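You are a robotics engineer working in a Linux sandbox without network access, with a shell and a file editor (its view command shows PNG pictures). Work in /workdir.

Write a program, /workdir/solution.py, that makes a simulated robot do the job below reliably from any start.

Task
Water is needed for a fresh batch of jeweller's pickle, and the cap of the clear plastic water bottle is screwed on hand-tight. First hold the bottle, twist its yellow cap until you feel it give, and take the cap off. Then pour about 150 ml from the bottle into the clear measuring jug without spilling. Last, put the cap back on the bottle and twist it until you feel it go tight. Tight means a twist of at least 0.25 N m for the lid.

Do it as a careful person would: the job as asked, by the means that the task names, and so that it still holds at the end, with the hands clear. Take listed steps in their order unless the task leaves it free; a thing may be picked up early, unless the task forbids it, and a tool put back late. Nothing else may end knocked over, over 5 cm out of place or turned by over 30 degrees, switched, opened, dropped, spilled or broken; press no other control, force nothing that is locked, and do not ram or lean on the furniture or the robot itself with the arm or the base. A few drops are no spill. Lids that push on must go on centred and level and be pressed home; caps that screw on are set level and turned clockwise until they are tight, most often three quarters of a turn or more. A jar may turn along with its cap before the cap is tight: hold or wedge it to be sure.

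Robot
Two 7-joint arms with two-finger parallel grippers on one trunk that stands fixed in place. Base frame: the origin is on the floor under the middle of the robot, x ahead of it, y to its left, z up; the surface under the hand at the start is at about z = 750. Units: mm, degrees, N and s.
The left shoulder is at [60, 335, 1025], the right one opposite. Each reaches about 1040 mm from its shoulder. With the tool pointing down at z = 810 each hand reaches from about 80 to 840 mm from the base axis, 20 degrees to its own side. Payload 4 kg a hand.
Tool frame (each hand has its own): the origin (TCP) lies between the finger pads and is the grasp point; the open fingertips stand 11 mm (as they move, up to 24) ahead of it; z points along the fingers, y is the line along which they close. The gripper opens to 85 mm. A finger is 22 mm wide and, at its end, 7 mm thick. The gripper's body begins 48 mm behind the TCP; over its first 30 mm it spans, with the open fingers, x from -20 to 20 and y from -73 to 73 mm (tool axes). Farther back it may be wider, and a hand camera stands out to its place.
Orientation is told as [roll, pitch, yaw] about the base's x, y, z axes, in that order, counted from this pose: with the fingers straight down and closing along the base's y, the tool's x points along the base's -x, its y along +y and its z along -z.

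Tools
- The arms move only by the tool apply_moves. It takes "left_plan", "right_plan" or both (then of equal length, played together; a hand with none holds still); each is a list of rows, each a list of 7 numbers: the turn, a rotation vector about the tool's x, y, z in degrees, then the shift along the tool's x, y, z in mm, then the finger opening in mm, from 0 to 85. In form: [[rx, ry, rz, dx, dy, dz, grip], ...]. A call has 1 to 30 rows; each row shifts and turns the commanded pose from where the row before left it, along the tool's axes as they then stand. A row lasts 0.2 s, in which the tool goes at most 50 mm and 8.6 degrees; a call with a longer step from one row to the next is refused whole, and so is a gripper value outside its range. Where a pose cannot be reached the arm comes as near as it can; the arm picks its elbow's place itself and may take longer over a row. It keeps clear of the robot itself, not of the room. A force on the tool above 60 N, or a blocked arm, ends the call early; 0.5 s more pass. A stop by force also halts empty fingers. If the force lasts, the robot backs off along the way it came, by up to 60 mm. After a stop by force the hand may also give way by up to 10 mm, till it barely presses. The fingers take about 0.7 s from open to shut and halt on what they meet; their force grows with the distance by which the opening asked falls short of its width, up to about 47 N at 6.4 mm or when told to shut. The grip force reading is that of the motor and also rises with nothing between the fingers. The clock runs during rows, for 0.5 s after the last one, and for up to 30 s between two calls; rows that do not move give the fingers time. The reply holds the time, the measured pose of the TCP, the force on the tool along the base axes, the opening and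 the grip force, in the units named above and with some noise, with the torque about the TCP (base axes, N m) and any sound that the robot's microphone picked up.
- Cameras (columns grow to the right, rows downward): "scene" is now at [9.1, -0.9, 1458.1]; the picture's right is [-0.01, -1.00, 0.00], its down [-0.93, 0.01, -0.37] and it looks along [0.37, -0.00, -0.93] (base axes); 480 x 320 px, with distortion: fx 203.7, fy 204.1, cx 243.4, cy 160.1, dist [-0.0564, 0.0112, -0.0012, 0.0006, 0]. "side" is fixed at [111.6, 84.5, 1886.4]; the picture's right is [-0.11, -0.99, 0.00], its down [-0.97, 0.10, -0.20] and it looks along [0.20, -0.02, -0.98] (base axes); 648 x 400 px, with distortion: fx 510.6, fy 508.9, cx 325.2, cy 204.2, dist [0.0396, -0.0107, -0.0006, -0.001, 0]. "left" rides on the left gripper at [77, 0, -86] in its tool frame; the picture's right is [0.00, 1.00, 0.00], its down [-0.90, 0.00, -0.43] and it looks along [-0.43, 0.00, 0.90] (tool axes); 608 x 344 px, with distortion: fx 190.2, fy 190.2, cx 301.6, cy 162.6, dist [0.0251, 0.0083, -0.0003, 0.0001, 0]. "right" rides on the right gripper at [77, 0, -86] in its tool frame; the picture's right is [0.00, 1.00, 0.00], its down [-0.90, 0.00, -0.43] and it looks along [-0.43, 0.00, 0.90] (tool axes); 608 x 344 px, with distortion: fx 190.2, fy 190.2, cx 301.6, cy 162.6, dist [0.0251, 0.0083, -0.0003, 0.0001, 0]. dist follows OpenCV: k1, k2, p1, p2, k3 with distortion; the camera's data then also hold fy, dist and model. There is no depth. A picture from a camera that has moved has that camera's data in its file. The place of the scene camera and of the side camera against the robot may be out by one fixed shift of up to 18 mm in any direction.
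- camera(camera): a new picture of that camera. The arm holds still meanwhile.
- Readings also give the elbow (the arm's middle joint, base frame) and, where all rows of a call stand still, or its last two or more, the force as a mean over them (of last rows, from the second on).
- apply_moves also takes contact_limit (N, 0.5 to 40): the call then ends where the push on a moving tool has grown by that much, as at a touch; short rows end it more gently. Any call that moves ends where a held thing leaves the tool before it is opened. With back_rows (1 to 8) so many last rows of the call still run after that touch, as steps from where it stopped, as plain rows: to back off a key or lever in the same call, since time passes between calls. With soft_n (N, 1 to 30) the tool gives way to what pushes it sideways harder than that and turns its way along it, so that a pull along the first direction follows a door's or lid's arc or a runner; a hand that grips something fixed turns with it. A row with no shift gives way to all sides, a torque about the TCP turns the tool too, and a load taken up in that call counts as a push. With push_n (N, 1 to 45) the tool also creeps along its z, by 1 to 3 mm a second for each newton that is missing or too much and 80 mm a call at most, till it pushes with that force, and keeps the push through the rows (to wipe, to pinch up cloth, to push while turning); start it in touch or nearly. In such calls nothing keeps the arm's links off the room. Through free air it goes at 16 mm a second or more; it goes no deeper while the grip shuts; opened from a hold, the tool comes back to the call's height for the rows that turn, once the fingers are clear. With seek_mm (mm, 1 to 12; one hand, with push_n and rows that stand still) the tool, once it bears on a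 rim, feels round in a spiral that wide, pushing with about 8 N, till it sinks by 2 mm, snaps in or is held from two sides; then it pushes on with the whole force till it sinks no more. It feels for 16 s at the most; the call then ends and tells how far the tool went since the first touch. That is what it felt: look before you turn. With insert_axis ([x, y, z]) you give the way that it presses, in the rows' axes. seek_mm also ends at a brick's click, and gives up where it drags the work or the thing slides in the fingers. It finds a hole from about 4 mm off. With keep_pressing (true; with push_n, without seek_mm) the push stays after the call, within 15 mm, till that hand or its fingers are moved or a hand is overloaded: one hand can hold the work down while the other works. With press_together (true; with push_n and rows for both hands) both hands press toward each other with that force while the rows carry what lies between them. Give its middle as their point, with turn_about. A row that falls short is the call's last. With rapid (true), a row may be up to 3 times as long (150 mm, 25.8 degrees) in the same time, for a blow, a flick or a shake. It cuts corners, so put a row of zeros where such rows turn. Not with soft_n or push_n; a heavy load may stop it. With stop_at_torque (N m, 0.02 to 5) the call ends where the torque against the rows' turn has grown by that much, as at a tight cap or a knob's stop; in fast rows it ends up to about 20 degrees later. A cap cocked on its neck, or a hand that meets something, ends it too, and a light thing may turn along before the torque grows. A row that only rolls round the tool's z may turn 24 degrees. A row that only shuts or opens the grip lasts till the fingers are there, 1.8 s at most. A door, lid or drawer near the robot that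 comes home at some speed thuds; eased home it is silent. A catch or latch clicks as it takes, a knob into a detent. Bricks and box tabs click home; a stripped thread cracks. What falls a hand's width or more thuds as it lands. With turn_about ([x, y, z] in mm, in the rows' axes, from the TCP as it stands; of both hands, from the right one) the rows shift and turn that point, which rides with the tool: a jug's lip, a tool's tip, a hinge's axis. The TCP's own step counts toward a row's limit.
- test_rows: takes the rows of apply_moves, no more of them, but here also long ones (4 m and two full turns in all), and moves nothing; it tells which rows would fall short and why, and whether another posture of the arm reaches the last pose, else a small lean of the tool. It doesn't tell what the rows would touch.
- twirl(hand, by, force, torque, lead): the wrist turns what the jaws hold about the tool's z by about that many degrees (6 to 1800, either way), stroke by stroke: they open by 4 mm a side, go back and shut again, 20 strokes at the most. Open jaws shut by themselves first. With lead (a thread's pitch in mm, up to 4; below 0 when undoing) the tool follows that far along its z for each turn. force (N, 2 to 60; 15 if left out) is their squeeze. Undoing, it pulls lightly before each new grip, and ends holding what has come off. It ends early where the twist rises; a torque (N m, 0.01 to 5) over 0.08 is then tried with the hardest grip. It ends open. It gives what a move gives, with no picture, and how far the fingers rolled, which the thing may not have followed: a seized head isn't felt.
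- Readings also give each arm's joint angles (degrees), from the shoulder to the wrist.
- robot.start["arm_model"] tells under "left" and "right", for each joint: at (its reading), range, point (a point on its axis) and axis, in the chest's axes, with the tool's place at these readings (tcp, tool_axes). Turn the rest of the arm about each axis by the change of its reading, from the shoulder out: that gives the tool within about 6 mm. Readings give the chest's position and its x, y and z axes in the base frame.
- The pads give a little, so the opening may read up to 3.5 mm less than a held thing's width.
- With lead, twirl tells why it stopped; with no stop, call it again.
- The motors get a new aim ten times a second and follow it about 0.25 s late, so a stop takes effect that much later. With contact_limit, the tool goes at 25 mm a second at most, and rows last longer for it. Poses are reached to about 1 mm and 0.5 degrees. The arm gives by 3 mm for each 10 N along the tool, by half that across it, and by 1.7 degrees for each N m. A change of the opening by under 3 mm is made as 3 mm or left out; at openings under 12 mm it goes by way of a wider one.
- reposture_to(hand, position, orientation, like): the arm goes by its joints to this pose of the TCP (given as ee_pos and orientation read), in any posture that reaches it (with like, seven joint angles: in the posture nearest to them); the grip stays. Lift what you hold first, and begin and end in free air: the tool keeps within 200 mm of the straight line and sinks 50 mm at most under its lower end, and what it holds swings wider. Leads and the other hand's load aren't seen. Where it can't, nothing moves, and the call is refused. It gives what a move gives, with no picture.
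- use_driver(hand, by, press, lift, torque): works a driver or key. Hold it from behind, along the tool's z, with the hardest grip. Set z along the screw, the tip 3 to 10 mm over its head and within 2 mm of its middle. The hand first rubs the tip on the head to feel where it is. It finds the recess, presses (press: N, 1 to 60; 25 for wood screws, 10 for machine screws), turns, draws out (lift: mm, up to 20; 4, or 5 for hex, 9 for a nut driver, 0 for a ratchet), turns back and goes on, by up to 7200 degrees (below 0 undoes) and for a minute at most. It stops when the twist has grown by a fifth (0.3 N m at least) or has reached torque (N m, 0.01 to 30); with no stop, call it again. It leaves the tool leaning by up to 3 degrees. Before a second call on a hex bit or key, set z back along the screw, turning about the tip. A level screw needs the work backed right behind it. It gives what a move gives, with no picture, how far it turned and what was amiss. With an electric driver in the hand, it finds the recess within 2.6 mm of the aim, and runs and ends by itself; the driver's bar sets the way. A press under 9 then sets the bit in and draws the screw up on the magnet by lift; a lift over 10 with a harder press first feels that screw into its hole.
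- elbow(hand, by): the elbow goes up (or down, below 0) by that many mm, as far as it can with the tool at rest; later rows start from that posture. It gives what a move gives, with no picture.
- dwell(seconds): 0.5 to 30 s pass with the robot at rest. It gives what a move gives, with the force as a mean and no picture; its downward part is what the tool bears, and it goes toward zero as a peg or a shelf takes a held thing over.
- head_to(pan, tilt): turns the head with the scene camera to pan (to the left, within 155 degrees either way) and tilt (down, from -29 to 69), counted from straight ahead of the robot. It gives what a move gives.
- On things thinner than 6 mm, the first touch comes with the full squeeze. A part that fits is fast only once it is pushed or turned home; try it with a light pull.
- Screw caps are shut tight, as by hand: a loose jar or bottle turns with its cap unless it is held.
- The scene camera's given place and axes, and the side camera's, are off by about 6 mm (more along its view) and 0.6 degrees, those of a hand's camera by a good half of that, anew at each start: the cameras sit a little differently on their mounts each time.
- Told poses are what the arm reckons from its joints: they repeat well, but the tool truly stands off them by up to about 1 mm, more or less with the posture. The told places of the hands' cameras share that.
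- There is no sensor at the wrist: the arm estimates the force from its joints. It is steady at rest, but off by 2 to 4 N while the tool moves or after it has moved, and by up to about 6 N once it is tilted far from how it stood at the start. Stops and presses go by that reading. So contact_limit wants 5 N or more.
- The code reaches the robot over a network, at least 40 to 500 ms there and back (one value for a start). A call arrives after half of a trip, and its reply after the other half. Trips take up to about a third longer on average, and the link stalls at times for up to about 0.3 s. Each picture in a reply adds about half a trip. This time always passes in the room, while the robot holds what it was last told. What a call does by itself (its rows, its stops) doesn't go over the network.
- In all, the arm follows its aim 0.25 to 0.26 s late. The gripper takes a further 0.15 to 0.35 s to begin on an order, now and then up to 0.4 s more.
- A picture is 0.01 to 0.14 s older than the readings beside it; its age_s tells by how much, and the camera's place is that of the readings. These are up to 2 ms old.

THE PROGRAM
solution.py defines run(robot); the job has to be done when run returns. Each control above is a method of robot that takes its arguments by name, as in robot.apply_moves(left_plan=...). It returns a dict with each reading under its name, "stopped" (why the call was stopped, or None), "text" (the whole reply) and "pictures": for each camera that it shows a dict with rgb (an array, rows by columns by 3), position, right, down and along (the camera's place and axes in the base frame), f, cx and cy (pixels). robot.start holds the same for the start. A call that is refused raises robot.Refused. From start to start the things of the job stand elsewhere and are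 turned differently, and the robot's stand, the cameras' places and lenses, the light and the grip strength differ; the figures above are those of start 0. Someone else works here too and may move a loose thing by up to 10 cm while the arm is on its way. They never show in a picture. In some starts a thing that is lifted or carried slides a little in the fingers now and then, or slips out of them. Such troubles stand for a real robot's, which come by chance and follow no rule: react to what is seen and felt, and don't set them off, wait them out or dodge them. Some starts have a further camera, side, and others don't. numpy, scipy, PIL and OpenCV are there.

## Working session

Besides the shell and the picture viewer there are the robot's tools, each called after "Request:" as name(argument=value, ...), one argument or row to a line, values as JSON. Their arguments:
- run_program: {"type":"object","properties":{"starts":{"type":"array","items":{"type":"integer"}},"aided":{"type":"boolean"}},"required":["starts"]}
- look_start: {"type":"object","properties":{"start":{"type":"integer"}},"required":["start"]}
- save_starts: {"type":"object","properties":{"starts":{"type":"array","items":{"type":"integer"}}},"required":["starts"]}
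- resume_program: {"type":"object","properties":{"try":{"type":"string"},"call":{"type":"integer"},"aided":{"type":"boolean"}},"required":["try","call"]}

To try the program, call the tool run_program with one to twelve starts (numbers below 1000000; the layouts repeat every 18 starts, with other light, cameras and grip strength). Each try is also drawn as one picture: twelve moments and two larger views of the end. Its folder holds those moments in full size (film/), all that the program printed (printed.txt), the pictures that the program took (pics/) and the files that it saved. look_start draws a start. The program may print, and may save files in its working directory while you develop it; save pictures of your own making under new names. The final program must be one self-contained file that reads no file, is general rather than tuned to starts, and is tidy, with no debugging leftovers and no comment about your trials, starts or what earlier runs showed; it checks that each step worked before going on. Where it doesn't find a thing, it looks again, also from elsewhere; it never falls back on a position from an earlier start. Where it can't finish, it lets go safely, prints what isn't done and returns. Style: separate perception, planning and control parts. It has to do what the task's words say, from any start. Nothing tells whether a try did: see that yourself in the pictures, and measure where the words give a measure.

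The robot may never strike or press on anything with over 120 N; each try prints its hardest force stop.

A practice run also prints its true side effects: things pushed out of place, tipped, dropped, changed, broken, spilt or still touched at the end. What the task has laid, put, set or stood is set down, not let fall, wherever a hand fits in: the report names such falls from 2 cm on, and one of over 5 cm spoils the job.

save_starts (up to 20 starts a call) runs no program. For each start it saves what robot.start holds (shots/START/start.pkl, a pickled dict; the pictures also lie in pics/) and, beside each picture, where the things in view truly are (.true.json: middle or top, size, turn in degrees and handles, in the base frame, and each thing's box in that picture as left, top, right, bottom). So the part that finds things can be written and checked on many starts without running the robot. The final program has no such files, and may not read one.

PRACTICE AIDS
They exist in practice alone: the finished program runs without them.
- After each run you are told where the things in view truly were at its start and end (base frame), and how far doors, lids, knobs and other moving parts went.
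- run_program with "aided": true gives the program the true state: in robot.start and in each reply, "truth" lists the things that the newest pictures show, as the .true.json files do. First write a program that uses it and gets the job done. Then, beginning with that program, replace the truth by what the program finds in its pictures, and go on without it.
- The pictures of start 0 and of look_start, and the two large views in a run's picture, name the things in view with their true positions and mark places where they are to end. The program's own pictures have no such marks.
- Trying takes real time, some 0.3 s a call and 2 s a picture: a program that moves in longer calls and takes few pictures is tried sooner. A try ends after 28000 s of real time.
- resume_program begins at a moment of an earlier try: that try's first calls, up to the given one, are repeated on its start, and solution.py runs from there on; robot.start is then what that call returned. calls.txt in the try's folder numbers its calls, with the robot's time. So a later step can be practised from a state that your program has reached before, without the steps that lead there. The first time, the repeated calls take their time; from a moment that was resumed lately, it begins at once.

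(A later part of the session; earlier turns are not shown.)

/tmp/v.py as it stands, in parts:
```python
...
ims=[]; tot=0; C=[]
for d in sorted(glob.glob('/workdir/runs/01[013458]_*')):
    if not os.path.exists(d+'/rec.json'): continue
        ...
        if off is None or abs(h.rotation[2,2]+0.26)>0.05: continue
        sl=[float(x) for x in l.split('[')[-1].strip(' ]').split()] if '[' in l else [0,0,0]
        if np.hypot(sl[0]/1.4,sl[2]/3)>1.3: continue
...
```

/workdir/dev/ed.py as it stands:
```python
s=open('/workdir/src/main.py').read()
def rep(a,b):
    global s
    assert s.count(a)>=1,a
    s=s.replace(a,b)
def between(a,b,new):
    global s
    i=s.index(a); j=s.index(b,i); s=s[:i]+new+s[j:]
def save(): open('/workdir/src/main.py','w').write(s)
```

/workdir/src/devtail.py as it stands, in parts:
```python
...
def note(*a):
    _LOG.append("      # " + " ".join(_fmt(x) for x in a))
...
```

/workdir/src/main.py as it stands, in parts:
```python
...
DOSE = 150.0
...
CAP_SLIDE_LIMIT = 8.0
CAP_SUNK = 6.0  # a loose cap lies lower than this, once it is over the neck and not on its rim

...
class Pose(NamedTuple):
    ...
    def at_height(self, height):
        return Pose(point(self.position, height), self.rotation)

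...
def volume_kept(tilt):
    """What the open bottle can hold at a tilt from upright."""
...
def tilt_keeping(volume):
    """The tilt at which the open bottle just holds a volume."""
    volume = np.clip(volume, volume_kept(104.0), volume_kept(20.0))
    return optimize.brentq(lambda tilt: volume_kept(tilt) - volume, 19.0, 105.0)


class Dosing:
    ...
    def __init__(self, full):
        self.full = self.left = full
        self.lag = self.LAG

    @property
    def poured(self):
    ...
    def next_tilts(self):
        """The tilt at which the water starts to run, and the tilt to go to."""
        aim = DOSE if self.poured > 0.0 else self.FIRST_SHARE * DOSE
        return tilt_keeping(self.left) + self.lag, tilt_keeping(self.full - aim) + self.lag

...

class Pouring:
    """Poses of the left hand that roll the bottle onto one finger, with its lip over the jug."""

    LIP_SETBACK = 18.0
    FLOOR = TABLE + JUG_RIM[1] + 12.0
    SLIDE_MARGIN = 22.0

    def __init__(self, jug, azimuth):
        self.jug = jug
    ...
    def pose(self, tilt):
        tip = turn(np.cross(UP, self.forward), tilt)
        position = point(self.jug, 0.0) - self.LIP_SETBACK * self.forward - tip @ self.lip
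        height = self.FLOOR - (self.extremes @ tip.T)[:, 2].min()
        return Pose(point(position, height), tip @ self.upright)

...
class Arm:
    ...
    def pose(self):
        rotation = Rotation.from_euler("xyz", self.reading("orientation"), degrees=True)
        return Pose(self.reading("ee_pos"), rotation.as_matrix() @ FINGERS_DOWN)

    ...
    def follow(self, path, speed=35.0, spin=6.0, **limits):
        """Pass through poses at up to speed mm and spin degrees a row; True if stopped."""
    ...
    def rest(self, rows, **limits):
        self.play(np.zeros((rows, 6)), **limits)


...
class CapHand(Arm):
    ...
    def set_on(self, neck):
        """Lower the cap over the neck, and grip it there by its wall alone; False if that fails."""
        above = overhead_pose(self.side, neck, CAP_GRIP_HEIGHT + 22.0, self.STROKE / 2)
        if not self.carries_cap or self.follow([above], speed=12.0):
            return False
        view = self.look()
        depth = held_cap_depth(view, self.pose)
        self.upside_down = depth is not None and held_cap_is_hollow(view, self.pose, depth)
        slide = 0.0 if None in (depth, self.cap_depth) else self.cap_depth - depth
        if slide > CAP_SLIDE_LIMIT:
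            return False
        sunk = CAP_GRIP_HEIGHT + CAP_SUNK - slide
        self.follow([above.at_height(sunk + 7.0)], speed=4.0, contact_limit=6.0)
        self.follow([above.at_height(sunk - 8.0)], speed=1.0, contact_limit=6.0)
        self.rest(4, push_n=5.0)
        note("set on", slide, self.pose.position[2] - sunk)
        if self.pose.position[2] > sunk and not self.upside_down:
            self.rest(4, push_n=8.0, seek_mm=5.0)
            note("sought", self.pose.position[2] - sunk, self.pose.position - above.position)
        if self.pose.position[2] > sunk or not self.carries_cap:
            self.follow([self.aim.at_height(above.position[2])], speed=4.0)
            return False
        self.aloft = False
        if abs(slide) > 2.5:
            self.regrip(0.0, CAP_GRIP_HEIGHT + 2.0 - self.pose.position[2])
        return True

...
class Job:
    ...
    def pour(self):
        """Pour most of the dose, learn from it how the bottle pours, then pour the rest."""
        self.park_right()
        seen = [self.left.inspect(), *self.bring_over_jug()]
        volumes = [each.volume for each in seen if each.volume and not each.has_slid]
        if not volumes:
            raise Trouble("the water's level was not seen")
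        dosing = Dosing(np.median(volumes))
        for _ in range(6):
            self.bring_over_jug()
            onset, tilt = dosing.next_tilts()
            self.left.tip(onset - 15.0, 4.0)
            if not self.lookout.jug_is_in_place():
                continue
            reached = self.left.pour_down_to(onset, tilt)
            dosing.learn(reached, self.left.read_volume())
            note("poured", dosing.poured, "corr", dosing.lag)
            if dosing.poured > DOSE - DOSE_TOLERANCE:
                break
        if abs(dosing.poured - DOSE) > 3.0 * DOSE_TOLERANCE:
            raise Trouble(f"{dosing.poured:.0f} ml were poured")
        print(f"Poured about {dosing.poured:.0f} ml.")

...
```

View /workdir/dev/m0.png

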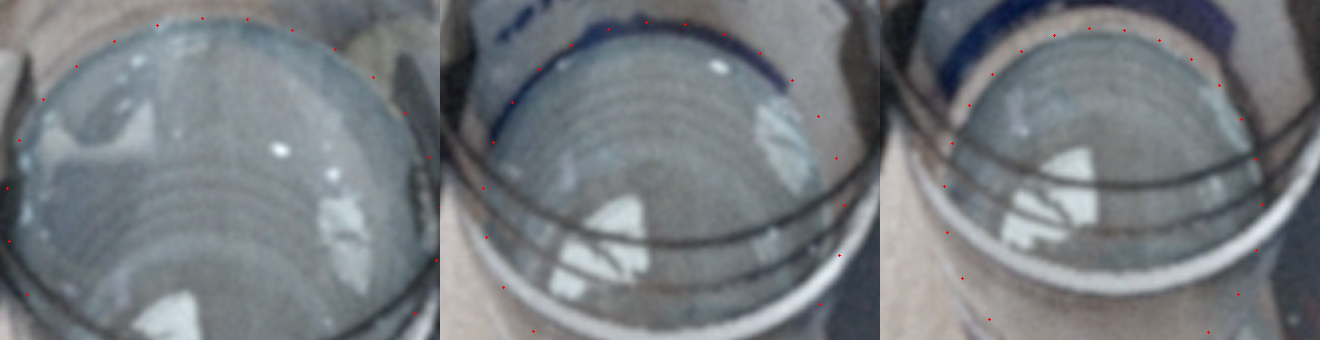

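```bash
cd /workdir/dev; sed -i "s/l.split('\[')\[-1\].strip(' \]').split()/l.split('[')[1].split(']')[0].split()/; s/01\[013458\]_/01[3458]_/" /tmp/v.py; python3 /tmp/v.py
```

```text
s/013_start11 89 67.0 0.059 | 66.0 0.050 | 66.5 0.058
s/013_start11 97 69.0 0.061 | 67.5 0.052 | 68.0 0.058
ns/013_start8 77 73.0 0.058 | 72.0 0.055 | 72.5 0.055
s/014_start11 100 66.0 0.060 | 65.0 0.056 | 65.5 0.058
ns/014_start4 91 66.0 0.062 | 65.0 0.060 | 66.0 0.062
s/015_start11 86 69.5 0.064 | 68.5 0.056 | 69.0 0.062
018_start1008 86 81.0 0.042 | 75.0 0.036 | 79.5 0.042
018_start1014 90 68.5 0.061 | 69.5 0.063 | 69.5 0.064
018_start1015 72 68.5 0.047 | 70.0 0.054 | 68.0 0.056
018_start1017 123 81.5 0.053 | 80.5 0.056 | 81.0 0.054
018_start1017 128 76.5 0.059 | 75.5 0.061 | 76.0 0.059
018_start1017 155 78.0 0.053 | 76.5 0.053 | 77.5 0.053
018_start1019 86 76.5 0.049 | 78.0 0.041 | 77.0 0.047
180 [[0.035 0.033]
 [0.041 0.038]
 [0.049 0.048]
 [0.058 0.058]]
```

View /workdir/dev/m0.png

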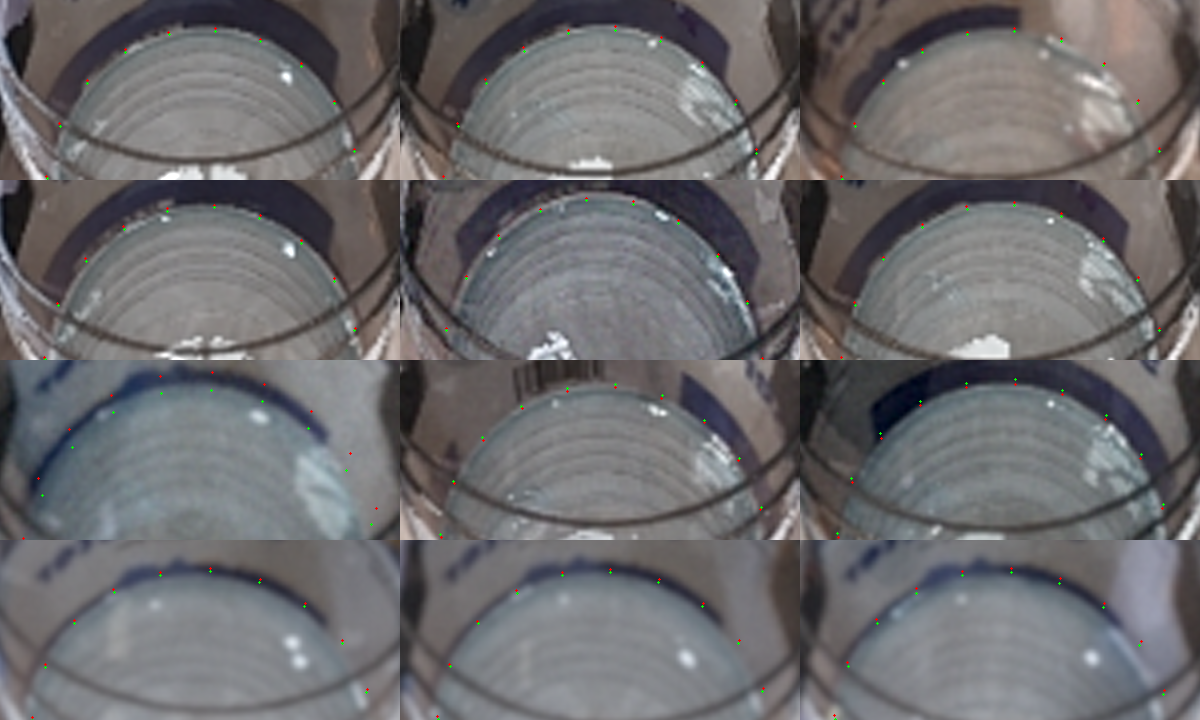

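```bash
cd /workdir/src; cat > /tmp/e.py <<'E'
from ed import *
rep("""        self.lag = self.LAG

""","""        self.lags = [self.LAG]

""")
between('        """The tilt at which the water starts to run, and the tilt to go to."""',"class Pouring:",'''        """The tilt at which the water starts to run, and the tilt to go to; rather too little."""
        aim = DOSE if self.poured > 0.0 else self.FIRST_SHARE * DOSE
        lag = min(self.lags[-1], np.mean(self.lags))
        return tilt_keeping(self.left) + lag, tilt_keeping(self.full - aim) + lag

    def learn(self, tilt, volume):
        """Take in a reading after a tilt, as far as it is believable."""
        if volume is not None:
            self.lags.append(np.clip(tilt - tilt_keeping(volume), self.LAG - 1.2, self.LAG + 1.2))
        self.left = min(self.left, volume_kept(tilt - self.lags[-1]))


''')
rep('"corr", dosing.lag)','"corr", dosing.lags[-1])')
rep("CAP_SUNK = 6.0 ","CAP_SUNK = 7.3 ")
between("        if self.pose.position[2] > sunk and not self.upside_down:","            self.follow([self.aim.at_height(above.position[2])]",'''        on_rim = self.pose.position[2] > sunk - 2.0
        if on_rim and not self.upside_down:
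            self.rest(4, push_n=8.0, seek_mm=5.0)
            note("sought", self.pose.position[2] - sunk, self.pose.position - above.position)
            on_rim = self.pose.position[2] > sunk
        if on_rim or not self.carries_cap:
''')
rep("above.at_height(sunk + 7.0)","above.at_height(sunk + 6.0)")
rep("above.at_height(sunk - 8.0)","above.at_height(sunk - 9.0)")
save()
E
PYTHONPATH=../dev python3 /tmp/e.py; cd ../dev; python3 mock.py shift cap_slide+rim blind cocked | grep -v -E "^The cap" | cut -c1-110; cd ..; awk '/hollow/{f=1} f' runs/018_start1010/log.txt | sed -E 's/ q [-0-9 ]+\|.*//; s/ M [-0-9. ]+ w/ w/' | cut -c1-110 | head -16; grep -A3 "set on 2.25" runs/018_start1012/log.txt | cut -c1-150; grep -B2 -A1 SLIPXX runs/018_start1011/log.txt; for s in 1009 1011; do grep -B2 -A1 "left the tool" runs/018_start$s/log.txt | grep -v '>>' | cut -c1-80; done
```

```text
Poured about 146 ml.
{'shift': 1} calls 160 jug 146 spilt 0 cap on 279 foot [300. 150. 750.] hands [(1050, 60), (1080, 46)] unfired
Poured about 146 ml.
{'cap_slide': 1, 'rim': 1} calls 135 jug 146 spilt 0 cap on 279 foot [300. 150. 750.] hands [(1130, 85), (1080
Poured about 146 ml.
{'blind': 1} calls 144 jug 146 spilt 0 cap on 279 foot [300. 150. 750.] hands [(1130, 85), (1080, 46)] unfired
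Poured about 146 ml.
{'cocked': 1} calls 186 jug 146 spilt 0 cap on 279 foot [300. 150. 750.] hands [(1130, 85), (1080, 46)] unfire
      # hollow 1.28
139 R apply2 contact=6 t=312 p 287.6 -16.6 989.3 o 0.1 -0.1 -60.7 F -0.7 -0.7 1.2 w 31.7
140 R apply16 contact=6 t=314 p 288.4 -16.2 986.2 o 0.1 -0.1 -60.7 F -0.2 -2 0.9 w 31.7
      >> stopped in row 8 (right hand): the force on the tool changed by as much as was asked; the commanded p
141 R apply4 push_n=5 t=316 p 288.1 -16.3 982.4 o 0 -0.1 -60.7 F -0.1 -1.4 1 w 31.7
      # set on -2.5 -2.1
142 R apply30 stop_at=0.6 t=322 p 287.9 -16.8 981.9 o -0.1 -0.1 -150.9 F 0.2 -0.4 0.2 w 31.7
      # stroke 90.0 False
143 R apply1  t=324 p 287.9 -16.8 981.9 o -0.1 -0.1 -150.9 F 0.4 -0.5 0.1 w 46.4
144 R apply6  t=326 p 288 -16.3 977 o 0.2 0.1 -60.8 F -0.2 -2.3 0.6 w 46.4
145 R apply1  t=327 p 288.3 -16.3 977.3 o 0.2 0.1 -60.7 F -0.3 -1.9 0.9 w 31.2
146 R apply1  t=328 p 288.3 -16.2 977.3 o 0.2 0.1 -60.7 F -0.2 -1.9 0.7 w 31.2
147 R apply30 stop_at=0.6 t=334 p 288.1 -16.6 977 o 0.3 0.2 -150.9 F 0.8 1.2 0.8 w 31.2
      # stroke 180.0 False
148 R apply1  t=336 p 288.2 -16.3 977.3 o 0 -0.2 -151 F -0.9 0.1 0.5 w 46.1
149 R apply6  t=338 p 288.1 -16.6 977.6 o 0.2 0 -60.6 F 0.1 -1 1.3 w 46.1
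      # set on 2.25 0.15
111 R apply4 push_n=8 seek_mm=5 t=279 p 215.9 185 980 o 0.1 -0.1 -42.2 F -0.2 -4.1 5.3 M 0.04 -0.49 -0.02 w 31.2 q 65 35 -14 71 9 75 58 | M 0.39 w 59.
      # sought 0.25 [-0.4 1.5 -18.0]
112 R apply5  t=280 p 213.8 185.8 993.6 o -0.2 0.1 -42.1 F -1.6 -3.5 -2.2 M 0.43 -0.44 -0.06 w 31.2 q 65 35 -15 69 8 77 59 | M 0.26 w 59.6
116 cam right
117 R apply19  t=273 p 258.3 -32.3 976.9 o 0.2 0.1 -58.6 F 0.5 -0.6 1.3 M 0.08 0
118 R apply1  t=274 p 258.1 -32.3 977.1 o 0.1 0 -58.6 F 1.5 -1.2 0.7 M 0.19 0.17
--
133 cam right
134 R apply19  t=322 p 257.2 -32.8 996 o 0.2 0.1 -58.3 F -0.1 0 0.3 M 0.1 -0.09 
135 R apply1  t=323 p 257.5 -32.9 996.4 o 0.2 0 -58.3 F 0.2 -0.3 0.7 M 0.11 -0.0
      # cap rest [403.2 -2.8 773.0]
46 R apply30  t=119 p 403 -3.4 847.2 o -0.1 -0.2 -97.2 F -1.1 -1.1 1.5 M 0.19 0.
47 R apply1  t=121 p 403 -3.3 847.3 o -0.1 -0.2 -97.2 F -1 -1.2 1.3 M 0.22 0.18 
```

```bash
cd /workdir; ls; cat dev/final.sh; grep -n "range(5)" src/main.py; wc -l src/main.py
```

```text
__pycache__
dev
pics
runs
shots
solution.py
src
start0
#!/bin/sh
# the final program: main.py without its note() lines
grep -v -E '^\s*note\(' /workdir/src/main.py > /workdir/solution.py
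python3 -m py_compile /workdir/solution.py && awk 'length>100{print "long",NR}' /workdir/solution.py
1340:        for retry in range(5):
1437:        for _ in range(5):
1494 src/main.py
```

```bash
cd /workdir; sed -n 1,420p src/main.py
```

```text
"""Uncap the water bottle, pour 150 ml into the measuring jug, and cap the bottle again.

The left hand holds the bottle from the side and reads its water level with the hand camera;
the right hand works the cap from above. Units: mm, degrees, ml, N and N m, in the base frame.
"""
from contextlib import suppress
from functools import cached_property, partial
from typing import NamedTuple

import cv2
import numpy as np
from scipy import ndimage, optimize
from scipy.spatial.transform import Rotation

# ======================================================================================
# The things and the robot
# ======================================================================================

TABLE = 750.0
DOSE = 150.0
DOSE_TOLERANCE = 8.0
TIGHT_TORQUE = 0.6
LOOSE_TORQUE = 0.4
LEAST_TURN = 200.0  # a cap that binds sooner is cocked


class Band(NamedTuple):
    """An upright yellow cylinder on the bottle; heights count from the bottle's foot."""
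    radius: float
    bottom: float
    top: float


CAP = Band(15.5, 198.0, 215.5)  # with the tamper ring under it
RING = Band(15.0, 197.5, 202.0)  # stays on the neck
LOOSE_CAP = Band(15.5, 0.0, 12.5)  # lying on the table
CAP_WIDTH = 31.3
CAP_LEAD = 3.2
CAP_GRIP_HEIGHT = TABLE + 226.0
CAP_REST_HEIGHT = TABLE + 23.0  # the same grip, with the cap on the table
CAP_TURN_HEIGHT = TABLE + 219.0  # the middle of a cap that stands on the mouth
CAP_SLIDE_LIMIT = 8.0
CAP_SUNK = 7.3  # a loose cap lies lower than this, once it is over the neck and not on its rim

BOTTLE_RADIUS = 32.0
BOTTLE_WIDTH = 59.0
MOUTH_HEIGHT = 212.0
MOUTH_RADIUS = 11.5
INSIDE_HEIGHTS = (2.0, 128.0, 134.0, 140.0, 150.0, 160.0, 170.0, 180.0, 188.0, MOUTH_HEIGHT)
INSIDE_RADII = (30.0, 30.0, 29.2, 27.7, 24.0, 20.0, 16.0, 12.5, MOUTH_RADIUS, MOUTH_RADIUS)
BODY_GRIP_HEIGHT = 114.0
BODY_GRIP_PITCH = 15.0
BODY_GRIP_DRAG = 3.8  # the closing fingers lean the neck this far away from the hand
BOTTLE_SLIDE_LIMITS = (14.0, 14.0, 22.0, 22.0)  # lift by lift

JUG_RIM = (58.5, 142.0)  # radius and height
JUG_FOOT = (48.5, 4.0)
JUG_HANDLE_REACH = 105.0
JUG_SUPPORT = 0.55  # of its edges in a picture
WATER_CONTRAST = 0.025
RING_CONTRAST = 0.08

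LOOK_HEIGHT = TABLE + 300.0
TRAVEL_HEIGHT = TABLE + 380.0
JUG_AREA = ((390.0, -100.0), (240.0, 480.0))  # middle and half sizes
JUG_SPOTS = ((360.0, -380.0), (360.0, -120.0))  # to search from
BOTTLE_SPOTS = ((340.0, 40.0), (340.0, 300.0))
CAP_SPOTS = ((340.0, -220.0), (340.0, 20.0))

SHOULDER = {"left": np.array([60.0, 332.0, 1025.0]), "right": np.array([60.0, -332.0, 1025.0])}
UPPER_ARM, FOREARM, HAND_LENGTH = 420.8, 314.3, 309.5
# Distance behind the TCP, half width and half thickness of the open hand and the wrist.
HAND_OUTLINE = ((-11, 55, 11), (20, 65, 15), (50, 75, 20), (80, 75, 25), (110, 60, 40),
                (150, 48, 48), (190, 48, 48), (230, 48, 48), (270, 52, 52), (310, 55, 55),
                (350, 45, 45))
CAMERA_OUTLINE = ((100, -25, -65), (100, 25, -65), (60, -25, -65), (60, 25, -65))
OPEN = 85.0
UP = np.array([0.0, 0.0, 1.0])
FINGERS_DOWN = np.diag([-1.0, 1.0, -1.0])


class Trouble(Exception):
    """A step did not work and could not be put right."""


# ======================================================================================
# Geometry
# ======================================================================================

class Pose(NamedTuple):
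    position: np.ndarray
    rotation: np.ndarray

    def shifted(self, shift):
        return Pose(self.position + shift, self.rotation)

    def at_height(self, height):
        return Pose(point(self.position, height), self.rotation)

    def rolled(self, angle):
        return Pose(self.position, self.rotation @ turn(UP, angle))

    def to_base(self, points):
        return self.position + np.asarray(points, float) @ self.rotation.T

    def to_tool(self, points):
        return (np.asarray(points, float) - self.position) @ self.rotation


def point(place, height):
    return np.array([place[0], place[1], height], float)


def heading(azimuth):
    angle = np.radians(azimuth)
    return np.stack([np.cos(angle), np.sin(angle), np.zeros_like(angle)], -1)


def turn(axis, angle):
    return Rotation.from_rotvec(np.asarray(axis, float) * angle, degrees=True).as_matrix()


def turn_between(first, second):
    return Rotation.from_matrix(first.T @ second).as_rotvec(degrees=True)


def distance(first, second):
    return np.linalg.norm(np.subtract(first, second), axis=-1)


def wrap(angle):
    return (angle + 180.0) % 360.0 - 180.0


def grid(xs, ys):
    return np.stack(np.meshgrid(xs, ys, indexing="ij"), -1).astype(float)


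def lifted(places, height):
    return np.concatenate([places, np.full(places.shape[:-1] + (1,), float(height))], -1)


# ======================================================================================
# Perception
# ======================================================================================

class Blob(NamedTuple):
    """The convex outline of a yellow patch in a picture, in pixels."""
    middle: np.ndarray
    area: float
    width: float
    bottom: float
    colour: float = 1.0


def outline_of(pixels):
    moments = cv2.moments(cv2.convexHull(np.asarray(pixels, np.float32)))
    area = max(moments["m00"], 1e-6)
    middle = np.array([moments["m10"], moments["m01"]]) / area
    return Blob(middle, area, np.ptp(pixels[:, 0]), pixels[:, 1].max())


class View:
    """A picture with its camera model and the images that are derived from it."""

    def __init__(self, picture):
        self.rgb = np.asarray(picture["rgb"], np.float32)
        self.origin = np.array(picture["position"], float)
        self.axes = np.array([picture["right"], picture["down"], picture["along"]], float)
        self.focal = np.array([picture["f"], picture.get("fy", picture["f"])], float)
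        self.centre = np.array([picture["cx"], picture["cy"]], float)
        self.lens = np.array(picture.get("dist", np.zeros(5)), float)

    def _distort(self, flat):
        k1, k2, p1, p2, k3 = self.lens
        x, y = flat[..., 0], flat[..., 1]
        r2 = x * x + y * y
        gain = 1 + r2 * (k1 + r2 * (k2 + r2 * k3))
        return np.stack([x * gain + 2 * p1 * x * y + p2 * (r2 + 2 * x * x),
                         y * gain + p1 * (r2 + 2 * y * y) + 2 * p2 * x * y], -1)

    def project(self, points):
        """Pixels of points; what lies far outside the field of view lands outside the picture."""
        local = (np.asarray(points, float) - self.origin) @ self.axes.T
        flat = local[..., :2] / np.maximum(local[..., 2:], 1e-3)
        outside = (flat ** 2).sum(-1, keepdims=True) > 5.0
        return np.where(outside, -999.0, self.centre + self.focal * self._distort(flat))

    def ray(self, pixel):
        seen = (np.asarray(pixel, float) - self.centre) / self.focal
        flat = seen
        for _ in range(12):
            flat = flat + seen - self._distort(flat)
        direction = np.append(flat, 1.0) @ self.axes
        return direction / np.linalg.norm(direction)

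    @staticmethod
    def sample(image, pixels):
        """Values of an image at pixels, and zero outside it."""
        where = [pixels[..., 1], pixels[..., 0]]
        return ndimage.map_coordinates(image, where, order=1, output=np.float32)

    def _log(self, blur):
        return np.log(cv2.GaussianBlur(self.rgb, (0, 0), blur) + 6.0)

    @cached_property
    def yellowness(self):
        red, green, blue = np.moveaxis(cv2.GaussianBlur(self.rgb, (0, 0), 0.7), -1, 0)
        return (np.minimum(red, green) - blue) / (np.maximum(red, green) + 12.0)

    @cached_property
    def yellow_blobs(self):
        """Patches of the cap's yellow, each cut out where its colour has fallen by half."""
        zoom = 2
        fine = cv2.resize(cv2.GaussianBlur(self.rgb, (0, 0), 0.7), None, fx=zoom, fy=zoom)
        red, green, blue = np.moveaxis(fine, -1, 0)
        chroma = np.minimum(red, green) - blue
        purity = chroma / (np.maximum(red, green) + 12.0)
        pure = ndimage.binary_closing((purity > 0.38) & (green < 1.12 * red), np.ones((5, 5)))
        labels, _ = ndimage.label(pure)
        corners = np.array([[0.2, 0.2], [0.2, 0.8], [0.8, 0.2], [0.8, 0.8]])
        blobs = []
        for label, spans in enumerate(ndimage.find_objects(labels), 1):
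            box = tuple(slice(max(span.start - 4, 0), span.stop + 4) for span in spans)
            core = labels[box] == label
            if core.sum() < 12 * zoom ** 2:
                continue
            ground, body = np.median(chroma[box][~core]), np.percentile(chroma[box][core], 25)
            rows, columns = np.nonzero(ndimage.binary_dilation(core, iterations=3)
                                       & (chroma[box] >= min(body, (ground + body) / 2)))
            pixels = np.column_stack([columns + box[1].start, rows + box[0].start])
            outline = outline_of((pixels[:, None] + corners).reshape(-1, 2) / zoom - 0.5)
            blobs.append(outline._replace(colour=np.percentile(purity[box][core], 80)))
        return blobs

    @cached_property
    def edge_field(self):
        """Edge directions as doubled angles; faint and strong edges count almost alike."""
        grey = self._log(0.8).mean(-1)
        gx, gy = cv2.Sobel(grey, cv2.CV_32F, 1, 0), cv2.Sobel(grey, cv2.CV_32F, 0, 1)
        energy = gx * gx + gy * gy
        weight = 1.0 / (energy + 4.0 * np.median(energy) + 1e-9)
        return [cv2.GaussianBlur(part * weight, (0, 0), 1.0)
                for part in (gx * gx - gy * gy, 2 * gx * gy)]

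    def edge_support(self, points, tangents):
        """How well the picture's edges run along a curve, point by point, from -1 to 1."""
        pixels = self.project(points)
        along = self.project(points + tangents) - pixels
        tx, ty = np.moveaxis(along / (np.linalg.norm(along, axis=-1, keepdims=True) + 1e-9), -1, 0)
        cosine, sine = (self.sample(part, pixels) for part in self.edge_field)
        return -(cosine * (tx * tx - ty * ty) + sine * 2 * tx * ty)

    @cached_property
    def water_tint(self):
        """Green against red, which tells water from air and is blind to the label's blue."""
        log = self._log(0.8)
        return log[..., 1] - log[..., 0]

    def bare_table(self, seeds):
        """Mask of the smooth, wood-coloured surface that most of the seed places lie on."""
        log = self._log(1.2)
        features = np.dstack([log.mean(-1), log[..., 0] - log[..., 1], log[..., 1] - log[..., 2]])
        pixels = self.project(lifted(seeds, TABLE)).astype(int)
        columns, rows = pixels[((pixels >= 0) & (pixels < log.shape[1::-1])).all(-1)].T
        warm = features[rows, columns][features[rows, columns, 1] > 0.02]
        if len(warm) < 30:
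            return np.zeros(log.shape[:2], np.float32)
        light, redness, yellowness = np.moveaxis(features - np.median(warm, 0), -1, 0)
        wooden = ((light > -0.9) & (light < 0.7) & (redness > -0.14) & (redness < 0.22)
                  & (abs(yellowness - 0.6 * redness) < 0.08))
        slopes = [cv2.Sobel(features * np.float32([1, 3, 3]), cv2.CV_32F, *order) / 8
                  for order in ((0, 1), (1, 0))]
        smooth = np.sqrt(np.square(slopes).sum((0, -1))) < 0.05
        labels, count = ndimage.label(ndimage.binary_opening(wooden & smooth, np.ones((3, 3))))
        seeded = np.bincount(labels[rows, columns], minlength=count + 1) > 0.12 * len(rows)
        seeded[0] = False
        rest, _ = ndimage.label(~seeded[labels], np.ones((3, 3)))
        specks = np.bincount(rest.ravel()) < 60
        return (seeded[labels] | specks[rest]).astype(np.float32)


CIRCLE = heading(np.arange(0.0, 360.0, 9.0))


def band_outline(view, band, foot):
    """The outline that a band of the upright bottle has in a view."""
    rims = [foot + band.radius * CIRCLE + height * UP for height in (band.bottom, band.top)]
    return outline_of(view.project(np.concatenate(rims)))


def place_from_above(view, blob, band):
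    """Where a standing bottle is if the blob is its band, and the blob's relative size."""
    def on_band(pixel):
        ray = view.ray(pixel)
        drop = TABLE + (band.bottom + band.top) / 2 - view.origin[2]
        return (view.origin + ray * drop / min(ray[2], -0.05))[:2]

    seen = place = on_band(blob.middle)
    for _ in range(3):
        expected = band_outline(view, band, point(place, TABLE))
        place = place + seen - on_band(expected.middle)
    return place, np.sqrt(blob.area / expected.area)


def within_work_area(place):
    return 120.0 < place[0] < 700.0 and abs(place[1]) < 600.0


def cap_sightings(view, band):
    """Places where the view may show the cap, each with its likeness from 0 to 1."""
    sightings = []
    for blob in view.yellow_blobs:
        place, size = place_from_above(view, blob, band)
        if within_work_area(place) and 0.5 < size < 1.5:
            colour = np.clip((blob.colour - 0.35) / 0.25, 0.1, 1.0)
            sightings.append((place, colour * np.exp(-(np.log(size) / 0.35) ** 2)))
    return sightings


def cap_candidates(views, band):
    """Places of the cap, those first on which the views agree best."""
    sightings = [cap_sightings(view, band) for view in views]

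    def support(place):
        return sum(max((likeness * np.exp(-(distance(place, other) / 40.0) ** 2)
                        for other, likeness in seen), default=0.0) for seen in sightings)

    candidates = []
    for place in sorted((place for seen in sightings for place, _ in seen), key=support)[::-1]:
        if support(place) > 0.25 and all(distance(place, other) > 40.0 for other in candidates):
            candidates.append(place)
    return candidates


def cap_near(view, guess, band=CAP, reach=170.0):
    """The place of the cap in a near view from above, or None."""
    near = [(likeness * np.exp(-(distance(place, guess) / reach) ** 2), place)
            for place, likeness in cap_sightings(view, band)
            if likeness > 0.5 and distance(place, guess) < reach]
    return max(near, key=lambda pair: pair[0])[1] if near else None


def neck_near(view, guess):
    """The place of the open neck in a near view from above, by its thin ring, or None."""
    steps = np.arange(-24.0, 24.1, 0.4)
    places = guess + grid(steps, steps)
    middles = lifted(places, TABLE + (RING.bottom + RING.top) / 2)[..., None, :]
    on_ring, outside = (view.sample(view.yellowness, view.project(middles + radius * CIRCLE))
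                        for radius in (RING.radius - 0.7, RING.radius + 3.0))
    score = (on_ring - outside).mean(-1)
    best = np.unravel_index(np.argmax(score), score.shape)
    note("neck", score[best])
    return places[best] if score[best] > RING_CONTRAST else None


def band_offset(view, band, foot):
    """How far a band that the left camera sees from its side lies off its place, or None."""
    def misfit(offset, blob):
        expected = band_outline(view, band, foot + offset)
        return [expected.middle[0] - blob.middle[0], expected.bottom - blob.bottom,
                expected.width - blob.width]

    width = band_outline(view, band, foot).width
    fits = [optimize.least_squares(misfit, np.ones(3), diff_step=0.02, args=(blob,), max_nfev=20).x
            for blob in view.yellow_blobs if 0.6 * width < blob.width < 1.5 * width]
    return min(fits, key=np.linalg.norm, default=None)


def cap_is_at(view, place):
    """Whether a view from the side shows the cap at a place."""
    offset = band_offset(view, CAP, point(place, TABLE))
    if offset is None:
        return False
    sight = point(place, TABLE + CAP.bottom) - view.origin
    along = offset @ sight / (sight @ sight)
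    note("approach", along, offset - along * sight)
    return abs(along) < 0.22 and np.linalg.norm(offset - along * sight) < 15.0


def held_cap_depth(view, hand):
    """How far ahead of the TCP the top of a held cap is, from its far edge, or None."""
    depths = np.arange(-25.0, 30.0, 0.25)
    edges = CAP.radius * heading(np.arange(160.0, 201.0, 5.0)) + depths[:, None, None] * UP
    colour = view.sample(view.yellowness, view.project(hand.to_base(edges))).mean(-1)
    rise = ndimage.gaussian_filter1d(np.clip(colour, 0.13, 0.38), 4.0, order=1)
    return depths[np.argmax(rise)] if rise.max() > 0.006 else None


def held_cap_is_hollow(view, hand, depth):
    """Whether a held cap shows its shaded inside within a bright rim, and so is upside down."""
    radii = np.array([8.0, 9.0, 10.0, 13.0, 14.0])[:, None, None]
    arcs = radii * heading(np.arange(130.0, 231.0, 10.0)) + depth * UP
    light = view.sample(view.rgb.mean(-1), view.project(hand.to_base(arcs))).mean(-1)
    note("hollow", np.mean(light[:3]) / max(light[3:]))
    return np.mean(light[:3]) < 0.65 * max(light[3:])


def jug_likeness(view, places):
    """Edge support for the jug's rim, foot and flanks, if it stood at each of the places."""
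    feet = lifted(places, TABLE)[..., None, :]
    tangents = np.cross(UP, CIRCLE)
    score = sum(view.edge_support(feet + radius * CIRCLE + height * UP, tangents).mean(-1)
                for radius, height in (JUG_RIM, JUG_FOOT))
    flare = (JUG_RIM[0] - JUG_FOOT[0]) / (JUG_RIM[1] - JUG_FOOT[1])
    eye = view.origin - feet[..., 0, :]
    cone = (JUG_FOOT[0] + flare * eye[..., 2]) / np.maximum(np.hypot(eye[..., 0], eye[..., 1]), 1)
    spread = np.arccos(np.minimum(cone, 1.0))
    heights = np.linspace(10.0, JUG_RIM[1] - 7.0, 10)[:, None]
    for sign in (-1, 1):
        bearing = np.degrees(np.arctan2(eye[..., 1], eye[..., 0]) + sign * spread)
        out = heading(bearing)[..., None, :]
        flank = feet + out * (JUG_FOOT[0] + flare * heights) + heights * UP
        score += 0.25 * (cone < 0.9) * view.edge_support(flank, out * flare + UP).mean(-1)
    return score


def best_jug_place(views, middle, span):
    """The likeliest place of the jug around a middle, and its mean support in the views."""
    steps = [np.arange(-half, half + 1.0, 5.0) for half in span]
```

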